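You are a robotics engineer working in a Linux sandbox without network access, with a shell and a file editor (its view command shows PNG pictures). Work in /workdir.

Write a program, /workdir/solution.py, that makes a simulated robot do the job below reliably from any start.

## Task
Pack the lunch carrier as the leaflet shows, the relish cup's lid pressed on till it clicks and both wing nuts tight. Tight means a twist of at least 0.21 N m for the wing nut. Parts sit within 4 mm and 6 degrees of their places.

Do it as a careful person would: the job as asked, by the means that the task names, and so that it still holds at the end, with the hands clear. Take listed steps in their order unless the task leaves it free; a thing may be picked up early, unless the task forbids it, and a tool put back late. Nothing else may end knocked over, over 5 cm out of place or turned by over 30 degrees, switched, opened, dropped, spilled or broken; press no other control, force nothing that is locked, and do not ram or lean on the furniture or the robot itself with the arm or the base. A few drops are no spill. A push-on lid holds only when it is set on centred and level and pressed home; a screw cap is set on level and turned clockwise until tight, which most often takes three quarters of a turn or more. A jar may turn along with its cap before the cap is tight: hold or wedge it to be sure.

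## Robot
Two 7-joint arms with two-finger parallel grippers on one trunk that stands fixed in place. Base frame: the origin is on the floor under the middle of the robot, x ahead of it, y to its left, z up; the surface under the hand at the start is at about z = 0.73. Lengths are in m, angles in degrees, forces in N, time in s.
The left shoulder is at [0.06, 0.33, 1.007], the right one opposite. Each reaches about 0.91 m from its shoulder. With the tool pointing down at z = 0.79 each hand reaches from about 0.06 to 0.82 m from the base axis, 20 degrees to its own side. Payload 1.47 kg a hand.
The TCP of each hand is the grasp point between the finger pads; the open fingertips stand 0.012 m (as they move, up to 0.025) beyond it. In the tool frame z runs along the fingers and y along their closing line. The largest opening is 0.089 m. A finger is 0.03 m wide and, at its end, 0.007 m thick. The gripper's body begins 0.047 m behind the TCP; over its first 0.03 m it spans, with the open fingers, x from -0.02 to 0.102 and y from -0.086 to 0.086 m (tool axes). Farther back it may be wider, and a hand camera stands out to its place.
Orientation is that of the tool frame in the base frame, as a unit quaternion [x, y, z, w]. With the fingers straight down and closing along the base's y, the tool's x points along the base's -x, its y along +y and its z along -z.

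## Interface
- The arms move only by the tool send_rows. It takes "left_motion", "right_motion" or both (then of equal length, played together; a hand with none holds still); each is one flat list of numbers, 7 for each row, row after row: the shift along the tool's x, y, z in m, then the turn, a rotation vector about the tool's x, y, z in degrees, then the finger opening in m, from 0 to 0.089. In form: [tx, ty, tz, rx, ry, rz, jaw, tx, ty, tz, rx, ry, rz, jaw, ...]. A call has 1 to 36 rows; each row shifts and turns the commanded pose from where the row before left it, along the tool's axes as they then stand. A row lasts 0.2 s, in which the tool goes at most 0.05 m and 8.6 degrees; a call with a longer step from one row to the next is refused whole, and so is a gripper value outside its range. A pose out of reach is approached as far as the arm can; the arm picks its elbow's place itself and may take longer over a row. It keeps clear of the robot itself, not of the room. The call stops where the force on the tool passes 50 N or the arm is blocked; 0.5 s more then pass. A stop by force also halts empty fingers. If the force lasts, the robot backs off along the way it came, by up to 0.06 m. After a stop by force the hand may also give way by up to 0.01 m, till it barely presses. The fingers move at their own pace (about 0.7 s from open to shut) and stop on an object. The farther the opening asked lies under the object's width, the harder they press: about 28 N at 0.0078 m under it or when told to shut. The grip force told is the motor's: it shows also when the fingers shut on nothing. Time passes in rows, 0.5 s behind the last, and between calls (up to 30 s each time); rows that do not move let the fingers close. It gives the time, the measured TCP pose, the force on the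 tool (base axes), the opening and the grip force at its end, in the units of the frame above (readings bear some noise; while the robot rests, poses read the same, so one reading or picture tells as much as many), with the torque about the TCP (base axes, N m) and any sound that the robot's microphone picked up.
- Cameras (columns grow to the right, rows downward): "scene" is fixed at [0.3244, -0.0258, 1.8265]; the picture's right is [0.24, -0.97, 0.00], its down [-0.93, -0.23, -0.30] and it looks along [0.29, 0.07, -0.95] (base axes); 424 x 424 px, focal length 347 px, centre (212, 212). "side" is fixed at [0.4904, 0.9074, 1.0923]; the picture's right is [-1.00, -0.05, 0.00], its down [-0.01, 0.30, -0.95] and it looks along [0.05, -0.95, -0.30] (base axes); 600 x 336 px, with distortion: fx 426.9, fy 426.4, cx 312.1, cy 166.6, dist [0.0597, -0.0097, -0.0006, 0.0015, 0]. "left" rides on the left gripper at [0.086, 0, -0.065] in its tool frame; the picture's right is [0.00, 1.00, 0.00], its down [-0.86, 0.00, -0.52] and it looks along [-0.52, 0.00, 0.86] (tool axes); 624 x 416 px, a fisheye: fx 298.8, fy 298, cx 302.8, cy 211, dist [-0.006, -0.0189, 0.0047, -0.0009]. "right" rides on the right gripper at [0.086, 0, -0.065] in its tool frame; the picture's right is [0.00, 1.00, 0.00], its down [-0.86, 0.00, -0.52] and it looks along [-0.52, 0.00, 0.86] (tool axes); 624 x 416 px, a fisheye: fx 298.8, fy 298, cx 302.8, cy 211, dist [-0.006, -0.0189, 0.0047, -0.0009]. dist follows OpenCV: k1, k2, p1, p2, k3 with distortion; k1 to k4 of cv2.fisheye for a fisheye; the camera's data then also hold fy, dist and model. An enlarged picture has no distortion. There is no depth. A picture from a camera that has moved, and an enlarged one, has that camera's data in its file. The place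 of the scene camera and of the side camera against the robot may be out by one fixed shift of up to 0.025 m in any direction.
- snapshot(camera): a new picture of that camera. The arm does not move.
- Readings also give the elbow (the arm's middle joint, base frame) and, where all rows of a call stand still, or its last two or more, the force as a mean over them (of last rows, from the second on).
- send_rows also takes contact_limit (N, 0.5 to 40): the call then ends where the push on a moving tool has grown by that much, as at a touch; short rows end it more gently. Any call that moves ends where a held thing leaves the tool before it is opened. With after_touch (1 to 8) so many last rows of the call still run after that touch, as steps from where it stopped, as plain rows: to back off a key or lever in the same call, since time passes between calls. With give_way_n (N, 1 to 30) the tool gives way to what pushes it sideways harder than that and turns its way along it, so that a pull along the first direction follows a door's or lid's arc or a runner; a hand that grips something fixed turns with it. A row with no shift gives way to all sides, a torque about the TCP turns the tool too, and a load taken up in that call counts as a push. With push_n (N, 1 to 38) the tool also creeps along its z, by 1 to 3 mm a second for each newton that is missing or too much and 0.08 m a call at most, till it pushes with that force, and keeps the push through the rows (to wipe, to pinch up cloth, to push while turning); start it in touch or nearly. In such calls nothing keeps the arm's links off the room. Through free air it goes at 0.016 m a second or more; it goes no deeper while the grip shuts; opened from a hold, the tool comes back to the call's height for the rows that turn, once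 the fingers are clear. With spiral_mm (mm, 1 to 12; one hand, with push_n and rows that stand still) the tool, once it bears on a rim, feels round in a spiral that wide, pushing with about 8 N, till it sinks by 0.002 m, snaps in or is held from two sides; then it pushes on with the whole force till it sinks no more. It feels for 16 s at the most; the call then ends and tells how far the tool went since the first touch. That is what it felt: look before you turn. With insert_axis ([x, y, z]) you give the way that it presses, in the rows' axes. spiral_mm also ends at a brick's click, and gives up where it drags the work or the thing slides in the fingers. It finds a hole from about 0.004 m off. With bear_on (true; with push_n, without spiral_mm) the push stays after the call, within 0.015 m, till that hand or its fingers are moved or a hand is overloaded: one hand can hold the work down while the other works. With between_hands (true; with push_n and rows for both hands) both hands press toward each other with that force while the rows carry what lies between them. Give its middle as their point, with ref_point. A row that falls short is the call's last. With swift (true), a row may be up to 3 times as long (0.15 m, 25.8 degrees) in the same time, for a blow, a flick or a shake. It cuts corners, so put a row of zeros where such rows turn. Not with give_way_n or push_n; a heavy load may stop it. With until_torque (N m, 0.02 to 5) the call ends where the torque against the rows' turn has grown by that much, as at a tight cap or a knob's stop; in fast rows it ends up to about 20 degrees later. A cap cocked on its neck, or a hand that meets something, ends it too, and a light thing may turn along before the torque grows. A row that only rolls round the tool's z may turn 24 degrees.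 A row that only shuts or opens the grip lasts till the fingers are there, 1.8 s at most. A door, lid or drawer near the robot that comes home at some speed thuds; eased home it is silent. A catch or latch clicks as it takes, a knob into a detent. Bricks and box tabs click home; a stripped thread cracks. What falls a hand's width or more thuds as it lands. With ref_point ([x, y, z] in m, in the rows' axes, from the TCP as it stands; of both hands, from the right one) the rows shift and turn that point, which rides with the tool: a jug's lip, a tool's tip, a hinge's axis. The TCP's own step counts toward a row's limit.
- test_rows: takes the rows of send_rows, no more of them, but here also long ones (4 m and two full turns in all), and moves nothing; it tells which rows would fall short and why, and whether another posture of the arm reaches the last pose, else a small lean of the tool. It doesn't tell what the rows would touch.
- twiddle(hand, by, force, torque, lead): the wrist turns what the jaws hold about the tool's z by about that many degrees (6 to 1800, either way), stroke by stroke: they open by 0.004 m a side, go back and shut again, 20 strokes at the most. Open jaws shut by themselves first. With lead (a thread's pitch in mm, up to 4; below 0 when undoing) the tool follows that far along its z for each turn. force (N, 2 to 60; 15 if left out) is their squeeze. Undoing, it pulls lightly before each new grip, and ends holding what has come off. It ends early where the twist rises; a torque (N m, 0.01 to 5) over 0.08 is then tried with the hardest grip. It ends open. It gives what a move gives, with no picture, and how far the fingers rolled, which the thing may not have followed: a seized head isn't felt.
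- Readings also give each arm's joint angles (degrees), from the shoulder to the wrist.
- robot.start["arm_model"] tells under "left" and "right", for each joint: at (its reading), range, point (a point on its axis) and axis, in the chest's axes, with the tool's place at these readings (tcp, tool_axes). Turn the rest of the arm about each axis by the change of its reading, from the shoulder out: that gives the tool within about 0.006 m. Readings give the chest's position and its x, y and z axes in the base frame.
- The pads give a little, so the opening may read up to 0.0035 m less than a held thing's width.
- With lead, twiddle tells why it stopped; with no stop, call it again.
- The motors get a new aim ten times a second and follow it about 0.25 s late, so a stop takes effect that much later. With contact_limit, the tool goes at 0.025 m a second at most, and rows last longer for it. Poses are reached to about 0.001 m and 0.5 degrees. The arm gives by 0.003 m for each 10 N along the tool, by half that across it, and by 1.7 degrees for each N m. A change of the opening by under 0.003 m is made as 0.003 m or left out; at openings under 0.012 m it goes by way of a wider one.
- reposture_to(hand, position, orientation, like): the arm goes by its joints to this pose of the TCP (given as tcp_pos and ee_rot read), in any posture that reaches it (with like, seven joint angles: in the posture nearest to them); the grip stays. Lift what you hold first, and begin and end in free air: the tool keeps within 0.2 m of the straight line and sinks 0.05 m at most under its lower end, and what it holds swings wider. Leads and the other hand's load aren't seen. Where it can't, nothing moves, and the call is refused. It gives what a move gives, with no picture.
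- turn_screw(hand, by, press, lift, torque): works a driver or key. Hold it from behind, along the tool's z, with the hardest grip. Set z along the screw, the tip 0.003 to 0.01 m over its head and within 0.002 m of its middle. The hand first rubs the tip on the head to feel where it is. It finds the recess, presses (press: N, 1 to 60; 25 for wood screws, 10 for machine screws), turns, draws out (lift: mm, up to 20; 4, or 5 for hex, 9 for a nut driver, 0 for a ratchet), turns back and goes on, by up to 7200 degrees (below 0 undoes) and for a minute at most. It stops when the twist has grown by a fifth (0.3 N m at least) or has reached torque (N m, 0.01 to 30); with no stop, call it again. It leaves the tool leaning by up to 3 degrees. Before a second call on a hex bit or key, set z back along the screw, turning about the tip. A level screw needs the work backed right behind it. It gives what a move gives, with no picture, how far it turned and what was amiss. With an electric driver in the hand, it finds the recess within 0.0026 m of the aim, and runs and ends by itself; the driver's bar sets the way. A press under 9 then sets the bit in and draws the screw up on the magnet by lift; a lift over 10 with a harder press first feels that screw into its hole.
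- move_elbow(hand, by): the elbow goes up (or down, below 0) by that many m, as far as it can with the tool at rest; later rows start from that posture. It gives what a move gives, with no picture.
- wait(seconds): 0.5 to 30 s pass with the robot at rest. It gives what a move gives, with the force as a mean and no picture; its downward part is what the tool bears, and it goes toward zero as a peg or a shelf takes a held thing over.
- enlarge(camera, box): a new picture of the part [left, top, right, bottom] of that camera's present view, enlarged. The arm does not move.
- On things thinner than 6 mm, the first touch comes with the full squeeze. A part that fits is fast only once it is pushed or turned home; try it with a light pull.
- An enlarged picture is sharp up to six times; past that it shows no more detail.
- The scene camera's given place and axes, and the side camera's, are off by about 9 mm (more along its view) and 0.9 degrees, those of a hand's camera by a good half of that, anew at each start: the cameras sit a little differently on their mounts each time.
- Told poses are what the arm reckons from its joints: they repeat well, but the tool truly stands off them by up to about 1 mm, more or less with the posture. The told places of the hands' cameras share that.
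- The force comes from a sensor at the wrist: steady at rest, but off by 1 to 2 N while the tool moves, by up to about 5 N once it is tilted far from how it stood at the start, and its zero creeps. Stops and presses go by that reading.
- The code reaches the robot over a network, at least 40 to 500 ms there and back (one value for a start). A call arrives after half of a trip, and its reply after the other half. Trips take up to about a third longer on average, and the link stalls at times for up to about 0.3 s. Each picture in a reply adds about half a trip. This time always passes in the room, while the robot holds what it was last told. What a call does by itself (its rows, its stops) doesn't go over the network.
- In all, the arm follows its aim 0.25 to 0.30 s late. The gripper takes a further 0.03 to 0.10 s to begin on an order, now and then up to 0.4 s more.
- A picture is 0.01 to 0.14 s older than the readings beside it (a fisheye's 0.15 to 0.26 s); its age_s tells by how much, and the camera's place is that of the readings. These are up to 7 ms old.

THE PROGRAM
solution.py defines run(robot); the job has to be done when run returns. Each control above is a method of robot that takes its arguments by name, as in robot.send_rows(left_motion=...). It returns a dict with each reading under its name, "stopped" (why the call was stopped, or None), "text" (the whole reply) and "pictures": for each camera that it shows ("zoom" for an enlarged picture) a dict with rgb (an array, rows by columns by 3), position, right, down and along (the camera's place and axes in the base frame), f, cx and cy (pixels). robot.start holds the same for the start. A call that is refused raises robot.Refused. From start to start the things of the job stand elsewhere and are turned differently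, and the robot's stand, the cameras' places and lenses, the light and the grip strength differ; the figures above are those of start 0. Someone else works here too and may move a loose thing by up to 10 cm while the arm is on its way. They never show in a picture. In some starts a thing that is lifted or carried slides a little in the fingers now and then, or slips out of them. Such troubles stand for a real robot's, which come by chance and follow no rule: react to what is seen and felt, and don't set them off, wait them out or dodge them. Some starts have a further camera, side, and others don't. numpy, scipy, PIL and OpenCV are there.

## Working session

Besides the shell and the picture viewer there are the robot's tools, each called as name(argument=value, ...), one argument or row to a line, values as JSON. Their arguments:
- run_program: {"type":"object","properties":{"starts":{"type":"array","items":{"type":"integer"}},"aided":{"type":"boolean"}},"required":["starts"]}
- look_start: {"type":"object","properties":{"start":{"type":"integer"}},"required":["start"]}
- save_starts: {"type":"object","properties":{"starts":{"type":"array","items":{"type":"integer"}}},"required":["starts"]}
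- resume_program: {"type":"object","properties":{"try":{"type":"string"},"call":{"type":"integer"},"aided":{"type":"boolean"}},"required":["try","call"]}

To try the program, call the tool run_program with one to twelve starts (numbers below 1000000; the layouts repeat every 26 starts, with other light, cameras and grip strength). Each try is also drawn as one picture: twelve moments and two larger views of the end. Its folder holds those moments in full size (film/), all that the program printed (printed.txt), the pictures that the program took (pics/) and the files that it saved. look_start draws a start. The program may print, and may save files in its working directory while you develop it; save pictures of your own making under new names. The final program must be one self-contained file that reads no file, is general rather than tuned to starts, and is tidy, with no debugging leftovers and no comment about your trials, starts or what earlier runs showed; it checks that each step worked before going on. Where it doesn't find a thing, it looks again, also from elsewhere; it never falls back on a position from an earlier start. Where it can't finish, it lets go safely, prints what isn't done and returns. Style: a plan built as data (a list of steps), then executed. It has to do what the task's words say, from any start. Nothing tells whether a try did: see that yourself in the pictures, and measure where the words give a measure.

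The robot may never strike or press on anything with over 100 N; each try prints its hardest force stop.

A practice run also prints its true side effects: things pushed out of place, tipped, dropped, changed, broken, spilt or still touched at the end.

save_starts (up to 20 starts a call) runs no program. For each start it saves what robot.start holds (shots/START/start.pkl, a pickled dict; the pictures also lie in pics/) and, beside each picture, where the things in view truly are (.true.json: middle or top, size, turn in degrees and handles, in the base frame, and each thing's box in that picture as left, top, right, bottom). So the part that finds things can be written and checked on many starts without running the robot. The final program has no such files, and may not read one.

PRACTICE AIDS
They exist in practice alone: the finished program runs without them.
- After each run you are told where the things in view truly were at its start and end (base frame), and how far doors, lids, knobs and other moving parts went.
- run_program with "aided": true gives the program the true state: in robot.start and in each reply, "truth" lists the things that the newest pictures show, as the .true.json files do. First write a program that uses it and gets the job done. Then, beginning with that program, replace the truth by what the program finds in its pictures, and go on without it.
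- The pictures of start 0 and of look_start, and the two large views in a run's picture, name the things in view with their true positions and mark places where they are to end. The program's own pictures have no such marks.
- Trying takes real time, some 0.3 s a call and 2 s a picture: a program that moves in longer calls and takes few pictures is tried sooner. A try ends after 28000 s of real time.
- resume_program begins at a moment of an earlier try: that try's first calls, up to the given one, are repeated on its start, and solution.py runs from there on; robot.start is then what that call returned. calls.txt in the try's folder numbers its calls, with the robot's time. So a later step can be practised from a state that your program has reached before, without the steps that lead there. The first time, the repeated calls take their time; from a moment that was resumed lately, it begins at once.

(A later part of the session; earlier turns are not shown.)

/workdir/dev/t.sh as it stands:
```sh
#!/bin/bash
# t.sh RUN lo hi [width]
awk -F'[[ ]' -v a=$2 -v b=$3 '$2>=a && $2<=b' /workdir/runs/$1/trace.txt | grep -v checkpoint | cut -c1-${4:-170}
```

run_program(
  starts=[106,107,108,109,110,111,112,113,114,115,116,117],
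)

```text
start 106: the program ran to its end; ended at 1986 s after 1102 calls; force stops 0; side effects: none; picture: runs/030_start106/film.png
truly, at the start (base frame, m): carrier frame middle [0.542, 0.107, 0.83], turned -96.0 degrees; blue lunch pan middle [0.541, -0.226, 0.759], turned 178.0 degrees; yellow lunch pan middle [0.509, 0.547, 0.759], turned 91.0 degrees; green lunch pan middle [0.543, -0.098, 0.759], turned 0.0 degrees; red lunch pan middle [0.547, 0.336, 0.759], turned -4.0 degrees; relish cup middle [0.724, 0.363, 0.75], turned -94.0 degrees; lunch pan lid middle [0.731, 0.478, 0.751], turned -94.0 degrees; carrier handle middle [0.735, -0.11, 0.778], turned -90.0 degrees; relish cup lid middle [0.718, 0.281, 0.744], turned -94.0 degrees; wing nut middle [0.666, -0.238, 0.745], turned 60.0 degrees; wing nut middle [0.675, -0.167, 0.745], turned -130.0 degrees; parts board middle [0.622, 0.406, 0.734], turned -94.0 degrees; parts board middle [0.63, -0.165, 0.734], turned -90.0 degrees
truly, at the end (base frame, m): carrier frame middle [0.542, 0.107, 0.83], turned -99.0 degrees; blue lunch pan middle [0.542, 0.107, 0.757], turned 81.0 degrees; yellow lunch pan middle [0.542, 0.106, 0.795], turned 81.0 degrees; green lunch pan middle [0.543, 0.107, 0.833], turned -99.0 degrees; red lunch pan middle [0.542, 0.106, 0.871], turned -99.0 degrees; relish cup middle [0.541, 0.104, 0.871], turned 143.0 degrees; lunch pan lid middle [0.541, 0.105, 0.9], turned 163.0 degrees; carrier handle middle [0.543, 0.107, 0.925], turned -99.0 degrees; relish cup lid middle [0.541, 0.104, 0.88], turned -78.0 degrees; wing nut middle [0.554, 0.18, 0.929], turned 17.0 degrees; wing nut middle [0.53, 0.034, 0.929], turned 109.0 degrees; parts board middle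 [0.622, 0.406, 0.734], turned -94.0 degrees
truly, parts that move: second towel arm turns from 0 (shut) to 122 (open) degrees: 77 at the start, 77 to 77 on the way, 77 at the end
[1102 1986s] The carrier is packed and both wing nuts are tight.

start 107: the program ran to its end; ended at 2145 s after 1081 calls; force stops 0; side effects: none; picture: runs/030_start107/film.png
truly, at the start (base frame, m): carrier frame middle [0.535, -0.014, 0.83], turned 108.0 degrees; blue lunch pan middle [0.532, -0.399, 0.759], turned -4.0 degrees; yellow lunch pan middle [0.522, 0.399, 0.759], turned -103.0 degrees; green lunch pan middle [0.537, -0.221, 0.759], turned -155.0 degrees; red lunch pan middle [0.545, 0.192, 0.759], turned -166.0 degrees; relish cup middle [0.735, 0.22, 0.75], turned -90.0 degrees; lunch pan lid middle [0.733, 0.335, 0.751], turned -90.0 degrees; carrier handle middle [0.735, -0.26, 0.778], turned -90.0 degrees; relish cup lid middle [0.735, 0.138, 0.744], turned -90.0 degrees; wing nut middle [0.654, -0.376, 0.745], turned -6.0 degrees; wing nut middle [0.787, -0.296, 0.745], turned -172.0 degrees; parts board middle [0.63, 0.255, 0.734], turned -90.0 degrees
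truly, at the end (base frame, m): carrier frame middle [0.536, -0.014, 0.83], turned 107.0 degrees; blue lunch pan middle [0.536, -0.014, 0.757], turned 107.0 degrees; yellow lunch pan middle [0.536, -0.016, 0.795], turned -73.0 degrees; green lunch pan middle [0.536, -0.015, 0.833], turned 107.0 degrees; red lunch pan middle [0.537, -0.015, 0.871], turned -73.0 degrees; relish cup middle [0.536, -0.014, 0.871], turned -52.0 degrees; lunch pan lid middle [0.537, -0.014, 0.9], turned 149.0 degrees; carrier handle middle [0.537, -0.015, 0.925], turned -73.0 degrees; relish cup lid middle [0.536, -0.014, 0.88], turned -111.0 degrees; wing nut middle [0.557, -0.085, 0.929], turned 144.0 degrees; wing nut middle [0.514, 0.056, 0.929], turned 118.0 degrees; parts board middle [0.631, -0.315, 0.734], turned -90.0 degrees; parts board middle [0.633, 0.252, 0.734], turned -89.0 degrees
truly, parts that move: brown carton front bottom flap turns from 90 (shut) to 0 (open) degrees: 0 at the start, 0 to 0 on the way, 0 at the end; second towel arm turns from 0 (shut) to 122 (open) degrees: 77 at the start, 77 to 77 on the way, 77 at the end; lowest towel arm turns from 0 (shut) to 122 (open) degrees: 42 at the start, 42 to 42 on the way, 42 at the end
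[662 1306s] Could not set the second wing nut on the other rod: the right arm was stopped: stopped in row 7 (right hand): the held thing left the tool; the commanded pose is now the measured one.
[1081 2145s] The carrier is packed and both wing nuts are tight.

start 108: the program ran to its end; ended at 1711 s after 1037 calls; force stops 0; side effects: none; picture: runs/030_start108/film.png
truly, at the start (base frame, m): carrier frame middle [0.55, -0.075, 0.83], turned -105.0 degrees; blue lunch pan middle [0.537, -0.465, 0.759], turned 61.0 degrees; yellow lunch pan middle [0.562, 0.319, 0.759], turned 111.0 degrees; green lunch pan middle [0.56, -0.29, 0.759], turned 0.0 degrees; red lunch pan middle [0.559, 0.136, 0.759], turned -1.0 degrees; relish cup middle [0.735, 0.173, 0.75], turned -91.0 degrees; lunch pan lid middle [0.735, 0.288, 0.751], turned -91.0 degrees; carrier handle middle [0.735, -0.31, 0.778], turned -90.0 degrees; relish cup lid middle [0.733, 0.091, 0.744], turned -91.0 degrees; wing nut middle [0.691, -0.415, 0.745], turned -40.0 degrees; wing nut middle [0.784, -0.398, 0.745], turned 95.0 degrees; parts board middle [0.63, 0.21, 0.734], turned -91.0 degrees; parts board middle [0.63, -0.365, 0.734], turned -90.0 degrees
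truly, at the end (base frame, m): carrier frame middle [0.55, -0.075, 0.83], turned -108.0 degrees; blue lunch pan middle [0.55, -0.075, 0.757], turned 72.0 degrees; yellow lunch pan middle [0.551, -0.074, 0.795], turned -108.0 degrees; green lunch pan middle [0.55, -0.074, 0.833], turned 72.0 degrees; red lunch pan middle [0.55, -0.074, 0.871], turned 72.0 degrees; relish cup middle [0.548, -0.076, 0.871], turned -54.0 degrees; lunch pan lid middle [0.549, -0.075, 0.9], turned -54.0 degrees; carrier handle middle [0.55, -0.075, 0.925], turned -108.0 degrees; relish cup lid middle [0.548, -0.076, 0.88], turned -94.0 degrees; wing nut middle [0.527, -0.145, 0.929], turned 118.0 degrees; wing nut middle [0.572, -0.004, 0.929], turned -16.0 degrees; parts board middle [0.63, -0.365, 0.734], turned -90.0 degrees
truly, parts that move: second towel arm turns from 0 (shut) to 122 (open) degrees: 77 at the start, 77 to 77 on the way, 77 at the end; lowest towel arm turns from 0 (shut) to 122 (open) degrees: 42 at the start, 42 to 42 on the way, 42 at the end
[1037 1711s] The carrier is packed and both wing nuts are tight.

start 109: the program ran to its end; ended at 2100 s after 1354 calls; force stops 0; side effects: none; picture: runs/030_start109/film.png
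truly, at the start (base frame, m): carrier frame middle [0.59, -0.08, 0.83], turned -90.0 degrees; blue lunch pan middle [0.56, -0.44, 0.759], turned 0.0 degrees; yellow lunch pan middle [0.505, 0.332, 0.759], turned -56.0 degrees; green lunch pan middle [0.53, -0.273, 0.759], turned -152.0 degrees; red lunch pan middle [0.545, 0.13, 0.759], turned -3.0 degrees; relish cup middle [0.722, 0.161, 0.75], turned -93.0 degrees; lunch pan lid middle [0.727, 0.276, 0.751], turned -93.0 degrees; carrier handle middle [0.735, -0.31, 0.778], turned -90.0 degrees; relish cup lid middle [0.718, 0.079, 0.744], turned -93.0 degrees; wing nut middle [0.792, -0.401, 0.745], turned 42.0 degrees; wing nut middle [0.684, -0.463, 0.745], turned -96.0 degrees; parts board middle [0.63, -0.365, 0.734], turned -90.0 degrees; parts board middle [0.619, 0.202, 0.734], turned -93.0 degrees
truly, at the end (base frame, m): carrier frame middle [0.59, -0.084, 0.83], turned -95.0 degrees; blue lunch pan middle [0.591, -0.086, 0.757], turned 85.0 degrees; yellow lunch pan middle [0.591, -0.084, 0.795], turned 85.0 degrees; green lunch pan middle [0.59, -0.084, 0.833], turned -95.0 degrees; red lunch pan middle [0.591, -0.084, 0.871], turned -95.0 degrees; relish cup middle [0.59, -0.085, 0.871], turned -77.0 degrees; lunch pan lid middle [0.59, -0.084, 0.9], turned -65.0 degrees; carrier handle middle [0.591, -0.084, 0.925], turned 85.0 degrees; relish cup lid middle [0.59, -0.085, 0.88], turned -98.0 degrees; wing nut middle [0.584, -0.158, 0.929], turned 112.0 degrees; wing nut middle [0.597, -0.011, 0.929], turned 14.0 degrees; parts board middle [0.63, -0.365, 0.734], turned -90.0 degrees
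truly, parts that move: second towel arm turns from 0 (shut) to 122 (open) degrees: 77 at the start, 77 to 77 on the way, 77 at the end; third towel arm turns from 0 (shut) to 122 (open) degrees: 117 at the start, 117 to 117 on the way, 117 at the end; lowest towel arm turns from 0 (shut) to 122 (open) degrees: 42 at the start, 42 to 42 on the way, 42 at the end
[104 169s] Could not thread the blue pan on the rods: the blue pan does not go down to its seat.
[315 493s] Could not thread the red pan on the rods: the red pan does not go over the rods.
[393 594s] Could not thread the red pan on the rods: the red pan does not go down to its seat.
[593 890s] Could not set the pan lid on the red pan: the left arm was stopped: stopped in row 12 (left hand): the held thing left the tool; the commanded pose is now the measured one.
[702 1044s] Could not thread the handle on the rods: the handle does not sit as it should.
[1354 2100s] The carrier is packed and both wing nuts are tight.

start 110: the program ran to its end; ended at 1913 s after 1275 calls; force stops 0; side effects: none; picture: runs/030_start110/film.png
truly, at the start (base frame, m): carrier frame middle [0.59, 0.013, 0.83], turned -83.0 degrees; blue lunch pan middle [0.588, -0.349, 0.759], turned 91.0 degrees; yellow lunch pan middle [0.51, 0.429, 0.759], turned 137.0 degrees; green lunch pan middle [0.53, -0.188, 0.759], turned 178.0 degrees; red lunch pan middle [0.56, 0.23, 0.759], turned 0.0 degrees; relish cup middle [0.77, 0.29, 0.75], turned -90.0 degrees; lunch pan lid middle [0.733, 0.385, 0.751], turned -90.0 degrees; carrier handle middle [0.735, -0.21, 0.778], turned -90.0 degrees; relish cup lid middle [0.735, 0.188, 0.744], turned -90.0 degrees; wing nut middle [0.649, -0.225, 0.745], turned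 -40.0 degrees; wing nut middle [0.76, -0.365, 0.747], turned -90.0 degrees; parts board middle [0.63, -0.265, 0.734], turned -90.0 degrees; parts board middle [0.63, 0.305, 0.734], turned -90.0 degrees
truly, at the end (base frame, m): carrier frame middle [0.59, 0.018, 0.83], turned -89.0 degrees; blue lunch pan middle [0.591, 0.018, 0.757], turned -89.0 degrees; yellow lunch pan middle [0.589, 0.017, 0.795], turned -89.0 degrees; green lunch pan middle [0.591, 0.019, 0.833], turned -89.0 degrees; red lunch pan middle [0.591, 0.018, 0.871], turned -89.0 degrees; relish cup middle [0.592, 0.019, 0.871], turned -56.0 degrees; lunch pan lid middle [0.592, 0.018, 0.9], turned 167.0 degrees; carrier handle middle [0.591, 0.018, 0.925], turned 92.0 degrees; relish cup lid middle [0.592, 0.019, 0.88], turned -35.0 degrees; wing nut middle [0.592, -0.056, 0.929], turned 90.0 degrees; wing nut middle [0.588, 0.092, 0.929], turned 2.0 degrees; parts board middle [0.63, 0.305, 0.734], turned -90.0 degrees; parts board middle [0.63, -0.265, 0.734], turned -90.0 degrees
truly, parts that move: second towel arm turns from 0 (shut) to 122 (open) degrees: 77 at the start, 77 to 77 on the way, 77 at the end; third towel arm turns from 0 (shut) to 122 (open) degrees: 117 at the start, 117 to 117 on the way, 117 at the end
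[145 239s] Could not thread the yellow pan on the rods: the yellow pan does not go over the rods.
[187 297s] Could not thread the yellow pan on the rods: the left arm was stopped: stopped in row 5 (left hand): the held thing left the tool; the commanded pose is now the measured one.
[315 497s] Could not set the relish cup in the red pan: the relish cup is no longer where it was.
[1275 1912s] The carrier is packed and both wing nuts are tight.

start 111: the program ran to its end; ended at 1516 s after 779 calls; force stops 0; side effects: none; picture: runs/030_start111/film.png
truly, at the start (base frame, m): carrier frame middle [0.555, -0.083, 0.83], turned 29.0 degrees; blue lunch pan middle [0.56, -0.44, 0.759], turned 0.0 degrees; yellow lunch pan middle [0.53, 0.352, 0.759], turned 13.0 degrees; green lunch pan middle [0.56, -0.29, 0.759], turned 0.0 degrees; red lunch pan middle [0.507, 0.136, 0.759], turned 5.0 degrees; relish cup middle [0.724, 0.154, 0.75], turned -93.0 degrees; lunch pan lid middle [0.728, 0.269, 0.751], turned -93.0 degrees; carrier handle middle [0.735, -0.31, 0.778], turned -90.0 degrees; relish cup lid middle [0.72, 0.072, 0.744], turned -93.0 degrees; wing nut middle [0.791, -0.397, 0.745], turned 76.0 degrees; wing nut middle [0.693, -0.382, 0.745], turned -127.0 degrees; parts board middle [0.621, 0.194, 0.734], turned -93.0 degrees; parts board middle [0.63, -0.365, 0.734], turned -90.0 degrees
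truly, at the end (base frame, m): carrier frame middle [0.553, -0.077, 0.83], turned 30.0 degrees; blue lunch pan middle [0.554, -0.078, 0.757], turned 31.0 degrees; yellow lunch pan middle [0.554, -0.077, 0.795], turned 30.0 degrees; green lunch pan middle [0.554, -0.077, 0.833], turned 31.0 degrees; red lunch pan middle [0.553, -0.078, 0.871], turned 31.0 degrees; relish cup middle [0.553, -0.078, 0.871], turned -54.0 degrees; lunch pan lid middle [0.728, 0.269, 0.751], turned -93.0 degrees; carrier handle middle [0.735, -0.31, 0.778], turned -90.0 degrees; relish cup lid middle [0.571, 0.143, 0.744], turned -103.0 degrees; wing nut middle [0.791, -0.395, 0.745], turned 76.0 degrees; wing nut middle [0.694, -0.38, 0.745], turned -127.0 degrees; parts board middle [0.63, -0.365, 0.734], turned -90.0 degrees
[44 92s] Could not thread the blue pan on the rods: the right arm was stopped: stopped in row 4 (right hand): the held thing left the tool; the commanded pose is now the measured one.
[87 173s] Could not thread the blue pan on the rods: the right arm was stopped: stopped in row 4 (right hand): the held thing left the tool; the commanded pose is now the measured one.
[198 373s] Could not thread the blue pan on the rods: the blue pan does not go down to its seat.
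[201 378s] Could not thread the blue pan on the rods: the blue pan is not in the fingers as it was.
[484 891s] Could not set the lid on the relish cup: the relish cup lid is no longer where it was.
[519 962s] Could not set the lid on the relish cup: the left arm was stopped: stopped in row 8 (left hand): the held thing left the tool; the commanded pose is now the measured one.
[558 1038s] Could not set the lid on the relish cup: the relish cup lid is no longer where it was.
[604 1142s] Could not set the lid on the relish cup: the relish cup lid is no longer where it was.
[646 1227s] Could not set the lid on the relish cup: the relish cup lid is no longer where it was.
[695 1332s] Could not set the lid on the relish cup: the relish cup lid is no longer where it was.
[736 1419s] Could not set the lid on the relish cup: the relish cup lid is no longer where it was.
[776 1504s] Could not set the lid on the relish cup: the relish cup lid is no longer where it was.
[779 1515s] Not done: set the lid on the relish cup; press the relish cup's lid home; set the pan lid on the red pan; thread the handle on the rods; set the first wing nut on a rod; spin the first wing nut down; set the second wing nut on the other rod; spin the second wing nut down; tighten the first wing nut; tighten the second wing nut; make sure that the first wing nut is still tight.

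start 112: the program ran to its end; ended at 1579 s after 1011 calls; force stops 0; side effects: none; picture: runs/030_start112/film.png
truly, at the start (base frame, m): carrier frame middle [0.578, -0.047, 0.83], turned -98.0 degrees; blue lunch pan middle [0.525, -0.383, 0.759], turned 2.0 degrees; yellow lunch pan middle [0.533, 0.351, 0.759], turned 83.0 degrees; green lunch pan middle [0.56, -0.24, 0.759], turned 0.0 degrees; red lunch pan middle [0.56, 0.18, 0.759], turned 0.0 degrees; relish cup middle [0.735, 0.22, 0.75], turned -90.0 degrees; lunch pan lid middle [0.733, 0.335, 0.751], turned -90.0 degrees; carrier handle middle [0.735, -0.26, 0.778], turned -90.0 degrees; relish cup lid middle [0.735, 0.138, 0.744], turned -90.0 degrees; wing nut middle [0.747, -0.399, 0.745], turned -7.0 degrees; wing nut middle [0.691, -0.325, 0.745], turned 65.0 degrees; parts board middle [0.63, -0.315, 0.734], turned -90.0 degrees; parts board middle [0.63, 0.255, 0.734], turned -90.0 degrees
truly, at the end (base frame, m): carrier frame middle [0.575, -0.029, 0.83], turned -112.0 degrees; blue lunch pan middle [0.574, -0.029, 0.757], turned 68.0 degrees; yellow lunch pan middle [0.575, -0.03, 0.795], turned -112.0 degrees; green lunch pan middle [0.576, -0.029, 0.833], turned 68.0 degrees; red lunch pan middle [0.576, -0.029, 0.871], turned 68.0 degrees; relish cup middle [0.574, -0.03, 0.871], turned -65.0 degrees; lunch pan lid middle [0.575, -0.028, 0.9], turned 176.0 degrees; carrier handle middle [0.575, -0.028, 0.925], turned -112.0 degrees; relish cup lid middle [0.574, -0.03, 0.88], turned -110.0 degrees; wing nut middle [0.546, -0.097, 0.929], turned 112.0 degrees; wing nut middle [0.603, 0.04, 0.929], turned -4.0 degrees; parts board middle [0.63,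 -0.315, 0.734], turned -90.0 degrees; parts board middle [0.63, 0.255, 0.734], turned -90.0 degrees
truly, parts that move: second towel arm turns from 0 (shut) to 122 (open) degrees: 77 at the start, 77 to 77 on the way, 77 at the end
[1011 1579s] The carrier is packed and both wing nuts are tight.

start 113: the program ran to its end; ended at 1960 s after 1051 calls; force stops 0; side effects: none; picture: runs/030_start113/film.png
truly, at the start (base frame, m): carrier frame middle [0.58, 0.009, 0.83], turned -75.0 degrees; blue lunch pan middle [0.484, -0.355, 0.759], turned 85.0 degrees; yellow lunch pan middle [0.507, 0.44, 0.759], turned -46.0 degrees; green lunch pan middle [0.56, -0.19, 0.759], turned 0.0 degrees; red lunch pan middle [0.547, 0.233, 0.759], turned -2.0 degrees; relish cup middle [0.724, 0.265, 0.75], turned -92.0 degrees; lunch pan lid middle [0.727, 0.38, 0.751], turned -92.0 degrees; carrier handle middle [0.735, -0.21, 0.778], turned -90.0 degrees; relish cup lid middle [0.721, 0.184, 0.744], turned -92.0 degrees; wing nut middle [0.791, -0.345, 0.745], turned -167.0 degrees; wing nut middle [0.678, -0.309, 0.745], turned -7.0 degrees; parts board middle [0.621, 0.305, 0.734], turned -92.0 degrees; parts board middle [0.63, -0.265, 0.734], turned -90.0 degrees
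truly, at the end (base frame, m): carrier frame middle [0.58, 0.014, 0.83], turned -77.0 degrees; blue lunch pan middle [0.581, 0.013, 0.757], turned -78.0 degrees; yellow lunch pan middle [0.581, 0.013, 0.795], turned 102.0 degrees; green lunch pan middle [0.581, 0.013, 0.833], turned -77.0 degrees; red lunch pan middle [0.58, 0.013, 0.871], turned -77.0 degrees; relish cup middle [0.578, 0.015, 0.871], turned -75.0 degrees; lunch pan lid middle [0.578, 0.013, 0.9], turned -134.0 degrees; carrier handle middle [0.581, 0.014, 0.925], turned -77.0 degrees; relish cup lid middle [0.578, 0.015, 0.88], turned -74.0 degrees; wing nut middle [0.596, -0.058, 0.929], turned 132.0 degrees; wing nut middle [0.564, 0.086, 0.929], turned 25.0 degrees; parts board middle [0.621, 0.305, 0.734], turned -92.0 degrees; parts board middle [0.631, -0.265, 0.734], turned -90.0 degrees
truly, parts that move: second towel arm turns from 0 (shut) to 122 (open) degrees: 77 at the start, 77 to 77 on the way, 77 at the end; lowest towel arm turns from 0 (shut) to 122 (open) degrees: 42 at the start, 42 to 42 on the way, 42 at the end
[346 645s] Could not set the pan lid on the red pan: the pan lid is no longer where it was.
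[1051 1960s] The carrier is packed and both wing nuts are tight.

start 114: the program ran to its end; ended at 1959 s after 1106 calls; force stops 0; side effects: none; picture: runs/030_start114/film.png
truly, at the start (base frame, m): carrier frame middle [0.591, -0.098, 0.83], turned -90.0 degrees; blue lunch pan middle [0.574, -0.463, 0.759], turned 40.0 degrees; yellow lunch pan middle [0.521, 0.348, 0.759], turned 14.0 degrees; green lunch pan middle [0.56, -0.29, 0.759], turned 0.0 degrees; red lunch pan middle [0.569, 0.13, 0.759], turned -1.0 degrees; relish cup middle [0.744, 0.168, 0.75], turned -91.0 degrees; lunch pan lid middle [0.744, 0.283, 0.751], turned -91.0 degrees; carrier handle middle [0.735, -0.31, 0.778], turned -90.0 degrees; relish cup lid middle [0.743, 0.086, 0.744], turned -91.0 degrees; wing nut middle [0.705, -0.465, 0.747], turned -90.0 degrees; wing nut middle [0.764, -0.429, 0.745], turned 7.0 degrees; parts board middle [0.64, 0.204, 0.734], turned -91.0 degrees; parts board middle [0.63, -0.365, 0.734], turned -90.0 degrees
truly, at the end (base frame, m): carrier frame middle [0.583, -0.087, 0.83], turned -103.0 degrees; blue lunch pan middle [0.584, -0.088, 0.757], turned 77.0 degrees; yellow lunch pan middle [0.584, -0.088, 0.795], turned -103.0 degrees; green lunch pan middle [0.584, -0.087, 0.833], turned 77.0 degrees; red lunch pan middle [0.584, -0.087, 0.871], turned 77.0 degrees; relish cup middle [0.584, -0.088, 0.871], turned -84.0 degrees; lunch pan lid middle [0.583, -0.089, 0.9], turned -64.0 degrees; carrier handle middle [0.585, -0.087, 0.925], turned -103.0 degrees; relish cup lid middle [0.584, -0.088, 0.88], turned -64.0 degrees; wing nut middle [0.6, -0.015, 0.929], turned -51.0 degrees; wing nut middle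 [0.567, -0.16, 0.929], turned 116.0 degrees; parts board middle [0.63, -0.365, 0.734], turned -90.0 degrees
truly, parts that move: second towel arm turns from 0 (shut) to 122 (open) degrees: 77 at the start, 77 to 77 on the way, 77 at the end
[854 1515s] Could not tighten the first wing nut: the first wing nut is no longer where it was.
[889 1572s] Could not look over the table and find the frame: the carrier is nowhere to be seen.
[922 1630s] Could not tighten the first wing nut: the first wing nut is no longer where it was.
[1106 1959s] The carrier is packed and both wing nuts are tight.

start 115: the program ran to its end; ended at 1752 s after 996 calls; force stops 0; side effects: none; picture: runs/030_start115/film.png
truly, at the start (base frame, m): carrier frame middle [0.548, -0.026, 0.83], turned 175.0 degrees; blue lunch pan middle [0.536, -0.409, 0.759], turned -71.0 degrees; yellow lunch pan middle [0.56, 0.33, 0.759], turned 0.0 degrees; green lunch pan middle [0.56, -0.24, 0.759], turned 0.0 degrees; red lunch pan middle [0.56, 0.18, 0.759], turned 0.0 degrees; relish cup middle [0.784, 0.236, 0.75], turned 169.0 degrees; lunch pan lid middle [0.733, 0.335, 0.751], turned -90.0 degrees; carrier handle middle [0.744, -0.416, 0.774], turned -91.0 degrees; relish cup lid middle [0.735, 0.138, 0.744], turned -90.0 degrees; wing nut middle [0.705, -0.415, 0.747], turned -90.0 degrees; wing nut middle [0.656, -0.401, 0.745], turned 0.0 degrees; parts board middle [0.63, 0.255, 0.734], turned -90.0 degrees; parts board middle [0.63, -0.315, 0.734], turned -90.0 degrees
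truly, at the end (base frame, m): carrier frame middle [0.543, -0.023, 0.83], turned 164.0 degrees; blue lunch pan middle [0.544, -0.023, 0.757], turned -16.0 degrees; yellow lunch pan middle [0.544, -0.024, 0.795], turned -16.0 degrees; green lunch pan middle [0.543, -0.022, 0.833], turned -16.0 degrees; red lunch pan middle [0.544, -0.023, 0.871], turned -16.0 degrees; relish cup middle [0.542, -0.021, 0.871], turned -42.0 degrees; lunch pan lid middle [0.542, -0.022, 0.9], turned 119.0 degrees; carrier handle middle [0.544, -0.022, 0.925], turned -16.0 degrees; relish cup lid middle [0.542, -0.021, 0.88], turned -47.0 degrees; wing nut middle [0.472, -0.003, 0.929], turned -144.0 degrees; wing nut middle [0.615, -0.043, 0.929], turned 131.0 degrees; parts board middle [0.63, -0.313, 0.734], turned -90.0 degrees; parts board middle [0.63, 0.255, 0.734], turned -90.0 degrees
truly, parts that move: second towel arm turns from 0 (shut) to 122 (open) degrees: 77 at the start, 77 to 77 on the way, 77 at the end
[105 196s] Could not thread the yellow pan on the rods: the yellow pan does not go over the rods.
[996 1752s] The carrier is packed and both wing nuts are tight.

start 116: the program ran to its end; ended at 1556 s after 1021 calls; force stops 0; side effects: none; picture: runs/030_start116/film.png
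truly, at the start (base frame, m): carrier frame middle [0.546, -0.044, 0.83], turned 8.0 degrees; blue lunch pan middle [0.49, -0.463, 0.759], turned 57.0 degrees; yellow lunch pan middle [0.56, 0.28, 0.759], turned 0.0 degrees; green lunch pan middle [0.56, -0.29, 0.759], turned 0.0 degrees; red lunch pan middle [0.56, 0.13, 0.759], turned 0.0 degrees; relish cup middle [0.735, 0.17, 0.75], turned -90.0 degrees; lunch pan lid middle [0.733, 0.285, 0.751], turned -90.0 degrees; carrier handle middle [0.735, -0.31, 0.778], turned -90.0 degrees; relish cup lid middle [0.735, 0.088, 0.744], turned -90.0 degrees; wing nut middle [0.679, -0.436, 0.745], turned 38.0 degrees; wing nut middle [0.784, -0.432, 0.745], turned -98.0 degrees; parts board middle [0.63, -0.365, 0.734], turned -90.0 degrees; parts board middle [0.63, 0.205, 0.734], turned -90.0 degrees
truly, at the end (base frame, m): carrier frame middle [0.546, -0.045, 0.83], turned 6.0 degrees; blue lunch pan middle [0.545, -0.045, 0.757], turned -173.0 degrees; yellow lunch pan middle [0.547, -0.045, 0.795], turned 7.0 degrees; green lunch pan middle [0.546, -0.045, 0.833], turned 7.0 degrees; red lunch pan middle [0.547, -0.046, 0.871], turned 6.0 degrees; relish cup middle [0.546, -0.047, 0.871], turned -32.0 degrees; lunch pan lid middle [0.545, -0.045, 0.9], turned -52.0 degrees; carrier handle middle [0.546, -0.045, 0.925], turned -173.0 degrees; relish cup lid middle [0.546, -0.047, 0.88], turned -72.0 degrees; wing nut middle [0.619, -0.036, 0.929], turned -143.0 degrees; wing nut middle [0.472, -0.053, 0.929], turned -111.0 degrees; parts board middle [0.63, -0.365, 0.734], turned -90.0 degrees
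truly, parts that move: second towel arm turns from 0 (shut) to 122 (open) degrees: 77 at the start, 77 to 77 on the way, 77 at the end; lowest towel arm turns from 0 (shut) to 122 (open) degrees: 42 at the start, 42 to 42 on the way, 42 at the end
[1021 1556s] The carrier is packed and both wing nuts are tight.

start 117: the program ran to its end; ended at 1573 s after 947 calls; force stops 0; side effects: none; picture: runs/030_start117/film.png
truly, at the start (base frame, m): carrier frame middle [0.56, 0.019, 0.83], turned -11.0 degrees; blue lunch pan middle [0.524, -0.347, 0.759], turned -15.0 degrees; yellow lunch pan middle [0.569, 0.456, 0.759], turned -175.0 degrees; green lunch pan middle [0.56, -0.19, 0.759], turned 0.0 degrees; red lunch pan middle [0.555, 0.235, 0.759], turned 0.0 degrees; relish cup middle [0.73, 0.274, 0.75], turned -90.0 degrees; lunch pan lid middle [0.729, 0.389, 0.751], turned -90.0 degrees; carrier handle middle [0.735, -0.21, 0.778], turned -90.0 degrees; relish cup lid middle [0.73, 0.192, 0.744], turned -90.0 degrees; wing nut middle [0.68, -0.327, 0.745], turned 115.0 degrees; wing nut middle [0.781, -0.285, 0.745], turned 28.0 degrees; parts board middle [0.625, 0.31, 0.734], turned -90.0 degrees; parts board middle [0.63, -0.265, 0.734], turned -90.0 degrees
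truly, at the end (base frame, m): carrier frame middle [0.56, 0.021, 0.83], turned -19.0 degrees; blue lunch pan middle [0.561, 0.021, 0.757], turned -19.0 degrees; yellow lunch pan middle [0.56, 0.021, 0.795], turned 161.0 degrees; green lunch pan middle [0.561, 0.021, 0.833], turned -19.0 degrees; red lunch pan middle [0.56, 0.021, 0.871], turned -19.0 degrees; relish cup middle [0.559, 0.022, 0.871], turned -79.0 degrees; lunch pan lid middle [0.56, 0.02, 0.9], turned 162.0 degrees; carrier handle middle [0.561, 0.021, 0.926], turned 161.0 degrees; relish cup lid middle [0.559, 0.022, 0.88], turned -60.0 degrees; wing nut middle [0.63, -0.003, 0.931], turned 17.0 degrees; wing nut middle [0.49, 0.046, 0.931], turned -104.0 degrees; parts board middle [0.625, 0.31, 0.734], turned -90.0 degrees; parts board middle [0.63, -0.266, 0.734], turned -90.0 degrees
truly, parts that move: second towel arm turns from 0 (shut) to 122 (open) degrees: 77 at the start, 77 to 77 on the way, 77 at the end
[272 435s] Could not set the lid on the relish cup: the relish cup lid is no longer where it was.
[947 1573s] The carrier is packed and both wing nuts are tight.
```

```bash
cd /workdir && dev/t.sh 030_start117 380 960 190 | grep -v "lined\|feel True\|rolled 4 " | head -170
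```

```text
[383 617s] rod [487.5  33.4 929.8] was [488.2  33.2 930.5] elev 75 q0.75
[383 617s] frame [560.4  19.  730.5] y168.8 t0.0 miss 0.10
[383 617s] == handle right grip [ 0.  -0.  76.5] y-0.0 t180.0 at [ 734.9 -210.   735.5] y89.9 t0.6
[387 626s] sight handle [ 733.4 -210.2  735.4] y89.9 t0.3 q0.84
[387 626s] == handle right grip [ 0.  -0.  76.5] y-0.0 t180.0 at [ 733.4 -210.2  735.4] y89.9 t0.3
[391 630s] sight handle [ 733.6 -209.8  736.2] y89.9 t0.4 q0.86
[397 638s] hold vs plan [-0.9  2.4 -1.5  2.   0.3  0.4] q0.80 jaw 15.2 25.3
[401 648s] rod [633.    4.7 930. ] was [633.    4.7 930.5] elev 73 q0.75
[405 652s] hold vs plan [-0.9  3.4 -1.2  2.8  0.6  0. ] q0.81 jaw 15.2 25.9
[415 669s] rod [633.    4.6 929.6] was [633.    4.7 930.5] elev 80 q0.79
[416 671s] feel False load [562.   18.8 885.3] y-10.9 t0.1 F [ 0.5 -0.5 -0.3]
[421 676s] sight handle [561.8  19.  885.2] y-10.9 t0.2 q0.77
[421 676s] #### set the first wing nut on a rod
[428 683s] survey r (0.62, 0.29) second wing nut:0.82 known 11
[428 683s] == first wing nut right grip [-3.8 18.1 20. ] y-90.0 t90.0 at [ 670.4 -329.1  742.7] y114.3 t90.0
[433 694s] sight first wing nut [ 670.1 -328.8  744.2] y115.4 t90.8 q0.84
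[433 694s] == first wing nut right grip [-5.8 17.9 20. ] y-90.0 t90.0 at [ 670.1 -328.8  744.2] y115.4 t90.8
[437 699s] sight first wing nut [ 669.6 -329.4  743.3] y115.1 t90.9 q0.84
[440 706s] feel False tool [ 688.3 -321.8  761.3] y24.8 t179.1 F [ 0.7 -0.6  0. ]
[444 711s] hold vs plan [ 0.2 -0.8 -1.  -0.6  0.3  0.8] q0.82 jaw 31.6 21.2
[450 726s] rod [632.7   4.9 930.5] was [633.    4.7 930.5] elev 56 q0.52
[455 732s] rod [633.1   4.7 930.7] was [633.    4.7 930.5] elev 56 q0.61
[455 732s] frame [560.2  19.3 730.2] y168.9 t0.0 miss 0.08
[458 735s] hold vs plan [-0.1 -0.2 -0.2 -0.4  0.1  0.5] q0.78 jaw 31.3 21.5
[464 746s] feel False load [633.1   5.  926.1] y168.9 t0.3 F [ 0.8  0.  -2. ]
[469 751s] sight first wing nut [632.6   5.3 924.9] y167.9 t0.6 q0.81
[469 751s] #### spin the first wing nut down
[476 768s] sight first wing nut [633.9   5.9 924.7] y168.1 t0.9 q0.84
[482 781s] rolled 157 True l [633.5   5.4 960.5] y-169.3 t179.9 lag [ 0.5 -0.4 -1.2] F [ 1.   0.6 -0.8] M [-0.13 -0.17 -0.01] jaw 4.0 26.0
[488 789s] sight first wing nut [633.8   5.3 924.1] y10.5 t0.6 q0.85
[493 800s] rolled 180 True l [633.7   4.6 959.8] y-169.4 t179.5 lag [ 0.2 -0.7 -1.1] F [2.8 0.3 0.2] M [-0.18 -0.14  0.02] jaw 4.0 25.8
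[499 808s] sight first wing nut [633.6   4.5 923.8] y-169.4 t0.4 q0.84
[507 823s] rolled 180 True l [633.4   4.5 957.9] y-169.2 t179.8 lag [ 0.9  0.2 -0.6] F [-1.9  0.6  0. ] M [-0.11 -0.16  0.02] jaw 4.0 25.5
[513 831s] sight first wing nut [633.8   4.2 923.4] y10.6 t0.5 q0.86
[522 847s] rolled 180 True l [633.5   4.1 958.3] y-169.5 t179.8 lag [ 1.2  0.1 -1.1] F [-1.4  1.   0.5] M [-0.11 -0.2  -0.01] jaw 4.0 25.9
[528 855s] sight first wing nut [633.8   4.3 922.8] y-169.7 t0.5 q0.85
[537 872s] rolled 180 True l [633.5   4.3 958. ] y-169.5 t179.6 lag [ 0.9 -0.3 -1.3] F [2.1 0.5 0.4] M [-0.17 -0.11  0.02] jaw 4.0 25.5
[543 880s] sight first wing nut [633.8   4.1 922.2] y10.5 t0.4 q0.84
[552 898s] rolled 180 True l [633.3   4.1 956.6] y-169.3 t179.7 lag [ 2.1  0.1 -1.2] F [-1.9  0.3  0.4] M [-0.17 -0.16 -0.01] jaw 4.0 26.4
[557 904s] sight first wing nut [634.1   3.6 921.8] y-169.2 t0.5 q0.86
[564 919s] rolled 180 True l [633.4   3.5 955.9] y-169.0 t179.9 lag [ 2.2  0.2 -0.7] F [-0.9  0.9 -1.5] M [-0.15 -0.17 -0.03] jaw 4.0 25.6
[570 927s] sight first wing nut [633.9   3.9 921.5] y10.8 t0.2 q0.84
[579 944s] rolled 180 True l [633.4   3.6 955.9] y-169.5 t180.0 lag [ 2.5  0.3 -1.4] F [-4.3  1.9  0.4] M [-0.15 -0.21  0.01] jaw 4.0 25.6
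[584 951s] sight first wing nut [634.7   3.6 920.7] y-169.5 t0.4 q0.84
[591 965s] stop: stopped in row 16 (left hand): the torque grew by the amount asked; the commanded pose is now the measured one
[591 965s] rolled 180 False l [634.4   3.6 955.9] y-126.0 t179.9 lag [0. 0. 0.] F [-0.3  1.8  0.3] M [-0.2  -0.13 -0.15] jaw 4.0 26.2
[597 976s] follow handle [563.5  19.4 884.9] y-12.3 t0.1 q0.63 frame [562.1  19.4 730.2] y167.5 t0.0
[598 976s] follow handle [563.8  19.2 885.1] y-12.2 t0.0 q0.73 frame [562.3  19.2 730.2] y167.6 t0.0
[598 976s] #### set the second wing nut on the other rod
[598 976s] == second wing nut right grip [ 0.  22.3 20. ] y-90.0 t90.0 at [ 774.8 -277.7  740.4] y28.0 t87.1
[604 995s] sight second wing nut [ 773.6 -277.9  742.2] y28.3 t90.5 q0.78
[604 995s] == second wing nut right grip [ 2.4 22.7 20. ] y-90.0 t90.0 at [ 773.6 -277.9  742.2] y28.3 t90.5
[608 1002s] sight second wing nut [ 773.7 -277.7  743.4] y28.6 t90.0 q0.77
[611 1008s] feel False tool [ 781.2 -298.2  765.6] y118.6 t169.1 F [ 0.3 -0.8  0.2]
[615 1012s] hold vs plan [ 0.1  0.3 -2.   0.7 -0.1 -0.4] q0.80 jaw 31.9 27.0
[622 1032s] rod [489.   34.6 929.2] was [490.1  35.1 930.2] elev -20 q0.64
[627 1041s] rod [488.6  35.1 929. ] was [490.1  35.1 930.2] elev -11 q0.70
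[627 1041s] frame [561.   19.  729.1] y167.8 t0.0 miss 0.04
[631 1046s] hold vs plan [ 0.2  0.4 -2.1  0.5 -0.1 -0.1] q0.75 jaw 31.9 27.5
[640 1061s] feel False load [488.7  34.3 924.5] y47.8 t0.1 F [ 1.5 -2.7 -0.2]
[644 1065s] sight second wing nut [488.6  34.6 924.6] y49.2 t0.3 q0.75
[644 1065s] #### spin the second wing nut down
[652 1087s] sight second wing nut [489.8  36.1 924.9] y47.8 t0.5 q0.86
[661 1103s] rolled 180 True l [489.5  36.  959.2] y-132.4 t179.8 lag [1.9 0.8 0.9] F [-1.1  1.2  0.5] M [-0.13 -0.14  0.01] jaw 4.0 25.6
[667 1112s] sight second wing nut [489.7  35.8 924.1] y-132.4 t0.8 q0.84
[676 1128s] rolled 180 True l [489.   35.7 958.1] y-132.7 t179.8 lag [2.  1.2 1.6] F [-1.   1.7  0.5] M [-0.12 -0.1   0.  ] jaw 4.0 25.6
[682 1136s] sight second wing nut [489.7  36.  923.8] y47.6 t0.6 q0.84
[691 1152s] rolled 180 True l [489.2  36.1 957.5] y-132.4 t179.9 lag [1.8 1.1 1.7] F [-0.9  1.4  0.3] M [-0.19 -0.12  0.01] jaw 4.0 26.0
[697 1159s] sight second wing nut [489.4  36.2 923.4] y-132.4 t0.5 q0.83
[704 1173s] rolled 180 True l [488.6  36.  957.3] y-132.2 t179.8 lag [2.2 1.6 1.5] F [-0.7  1.5  0.3] M [-0.26 -0.02 -0.02] jaw 4.0 25.8
[710 1180s] sight second wing nut [489.1  36.7 922.4] y47.6 t0.6 q0.83
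[717 1194s] rolled 180 True l [489.   36.8 956.7] y-132.5 t179.9 lag [1.3 1.5 1. ] F [-0.1  1.2  0.2] M [-0.16 -0.11 -0.02] jaw 4.0 26.4
[723 1202s] sight second wing nut [489.3  36.8 922.1] y-132.6 t0.5 q0.84
[731 1217s] rolled 180 True l [489.   36.7 956. ] y-132.6 t179.8 lag [1.7 1.2 1.5] F [-0.7  1.1  0.2] M [-0.14 -0.08 -0.01] jaw 4.0 25.6
[737 1224s] sight second wing nut [489.2  36.8 921.8] y47.4 t0.5 q0.84
[749 1245s] rolled 180 True l [488.9  37.2 955.6] y-132.3 t179.9 lag [1.8 1.7 2. ] F [ 0.2  0.1 -2. ] M [-0.13 -0.13 -0.05] jaw 4.0 25.8
[755 1253s] sight second wing nut [488.9  37.2 921. ] y-132.5 t0.6 q0.81
[765 1272s] rolled 180 True l [488.6  37.5 955.5] y-132.6 t179.8 lag [2.  2.3 1.1] F [-0.6  0.9  0.3] M [-0.09 -0.13 -0.04] jaw 4.0 26.0
[773 1282s] sight second wing nut [488.7  37.1 920.9] y47.4 t0.5 q0.80
[783 1298s] stop: stopped in row 13 (left hand): the torque grew by the amount asked; the commanded pose is now the measured one
[783 1298s] rolled 180 False l [488.3  37.2 954.9] y-66.6 t180.0 lag [0. 0. 0.] F [-1.   1.1  0.5] M [-0.1  -0.13 -0.22] jaw 4.0 25.6
[789 1307s] follow handle [562.1  19.5 885. ] y-13.3 t0.5 q0.54 frame [560.7  19.6 729.1] y166.4 t0.0
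[790 1307s] follow handle [562.6  19.  885.4] y-13.1 t0.1 q0.72 frame [561.1  19.1 729.1] y166.6 t0.0
[790 1307s] #### tighten the first wing nut
[790 1307s] pair right [633.1   1.9 953.9] y51.6 t180.0 holder [567.6  80.3 911.1] y11.6 t112.0
[796 1324s] sight first wing nut [631.7   1.  920.1] y53.2 t0.3 q0.77
[802 1340s] feel False tool [567.9  80.6 914. ] y11.9 t112.1 F [-0.8  1.9 -0.5]
[807 1344s] bearing l [568.4  81.2 913.6] y12.0 t111.5 lag [ 2.5  9.1 -3. ] F [-1.8  2.2 13.1] M [-0.36 -0.1   0.02] jaw 0.0 22.9
[808 1344s] sight first wing nut [631.7   1.  920.1] y53.2 t0.2 q0.77
[844 1396s] follow handle [559.6  20.6 884.8] y-15.7 t0.7 q0.53 frame [558.2  20.7 729.1] y164.1 t0.0
[845 1396s] follow handle [559.6  20.  885.7] y-15.6 t0.5 q0.78 frame [558.1  20.1 729.1] y164.1 t0.0
[845 1396s] #### tighten the second wing nut
[845 1396s] pair left [486.9  40.3 955.1] y-70.2 t180.0 holder [568.2 -39.4 916.5] y-65.9 t112.0
[852 1414s] sight second wing nut [488.1  42.1 919.8] y-69.1 t0.1 q0.76
[858 1431s] feel False tool [566.8 -39.  919. ] y-66.6 t111.9 F [ 0.2  0.6 -1.7]
[864 1437s] bearing r [566.7 -39.4 918.2] y-64.2 t111.2 lag [-10.5  -1.6  -3.9] F [ 0.   0.1 14.6] M [0.49 0.26 0.02] jaw 0.0 21.5
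[865 1437s] sight second wing nut [488.1  42.1 919.6] y-69.0 t0.4 q0.76
[909 1500s] follow handle [561.9  21.  885.2] y-17.6 t0.2 q0.55 frame [560.5  21.1 729.1] y162.2 t0.0
[910 1500s] follow handle [562.2  20.6 885.5] y-17.5 t0.1 q0.74 frame [560.7  20.8 729.1] y162.2 t0.0
[910 1500s] #### make sure that the first wing nut is still tight
[910 1500s] pair right [631.2  -1.9 954.1] y17.6 t180.0 holder [571.9  81.3 911.1] y7.2 t112.0
[916 1517s] sight first wing nut [629.9  -2.9 920. ] y20.1 t0.4 q0.84
[921 1531s] feel False tool [572.1  81.5 914.2] y7.3 t112.1 F [-0.7  1.6 -0.4]
[926 1536s] bearing l [572.4  81.8 913.7] y7.3 t111.4 lag [ 2.3  9.3 -2.2] F [-1.1  1.  13.2] M [-0.37 -0.08  0.09] jaw 0.0 22.8
[927 1536s] sight first wing nut [630.1  -2.8 920.1] y20.3 t0.8 q0.83
[944 1564s] follow handle [560.2  21.  884.1] y-19.1 t0.5 q0.56 frame [558.7  21.2 729.1] y160.7 t0.0
[945 1564s] follow handle [560.4  20.5 884.6] y-19.1 t0.3 q0.71 frame [559.   20.7 729.1] y160.6 t0.0
[947 1573s] >>> The carrier is packed and both wing nuts are tight.
[947 1573s] real time 2558 cpu 90
```

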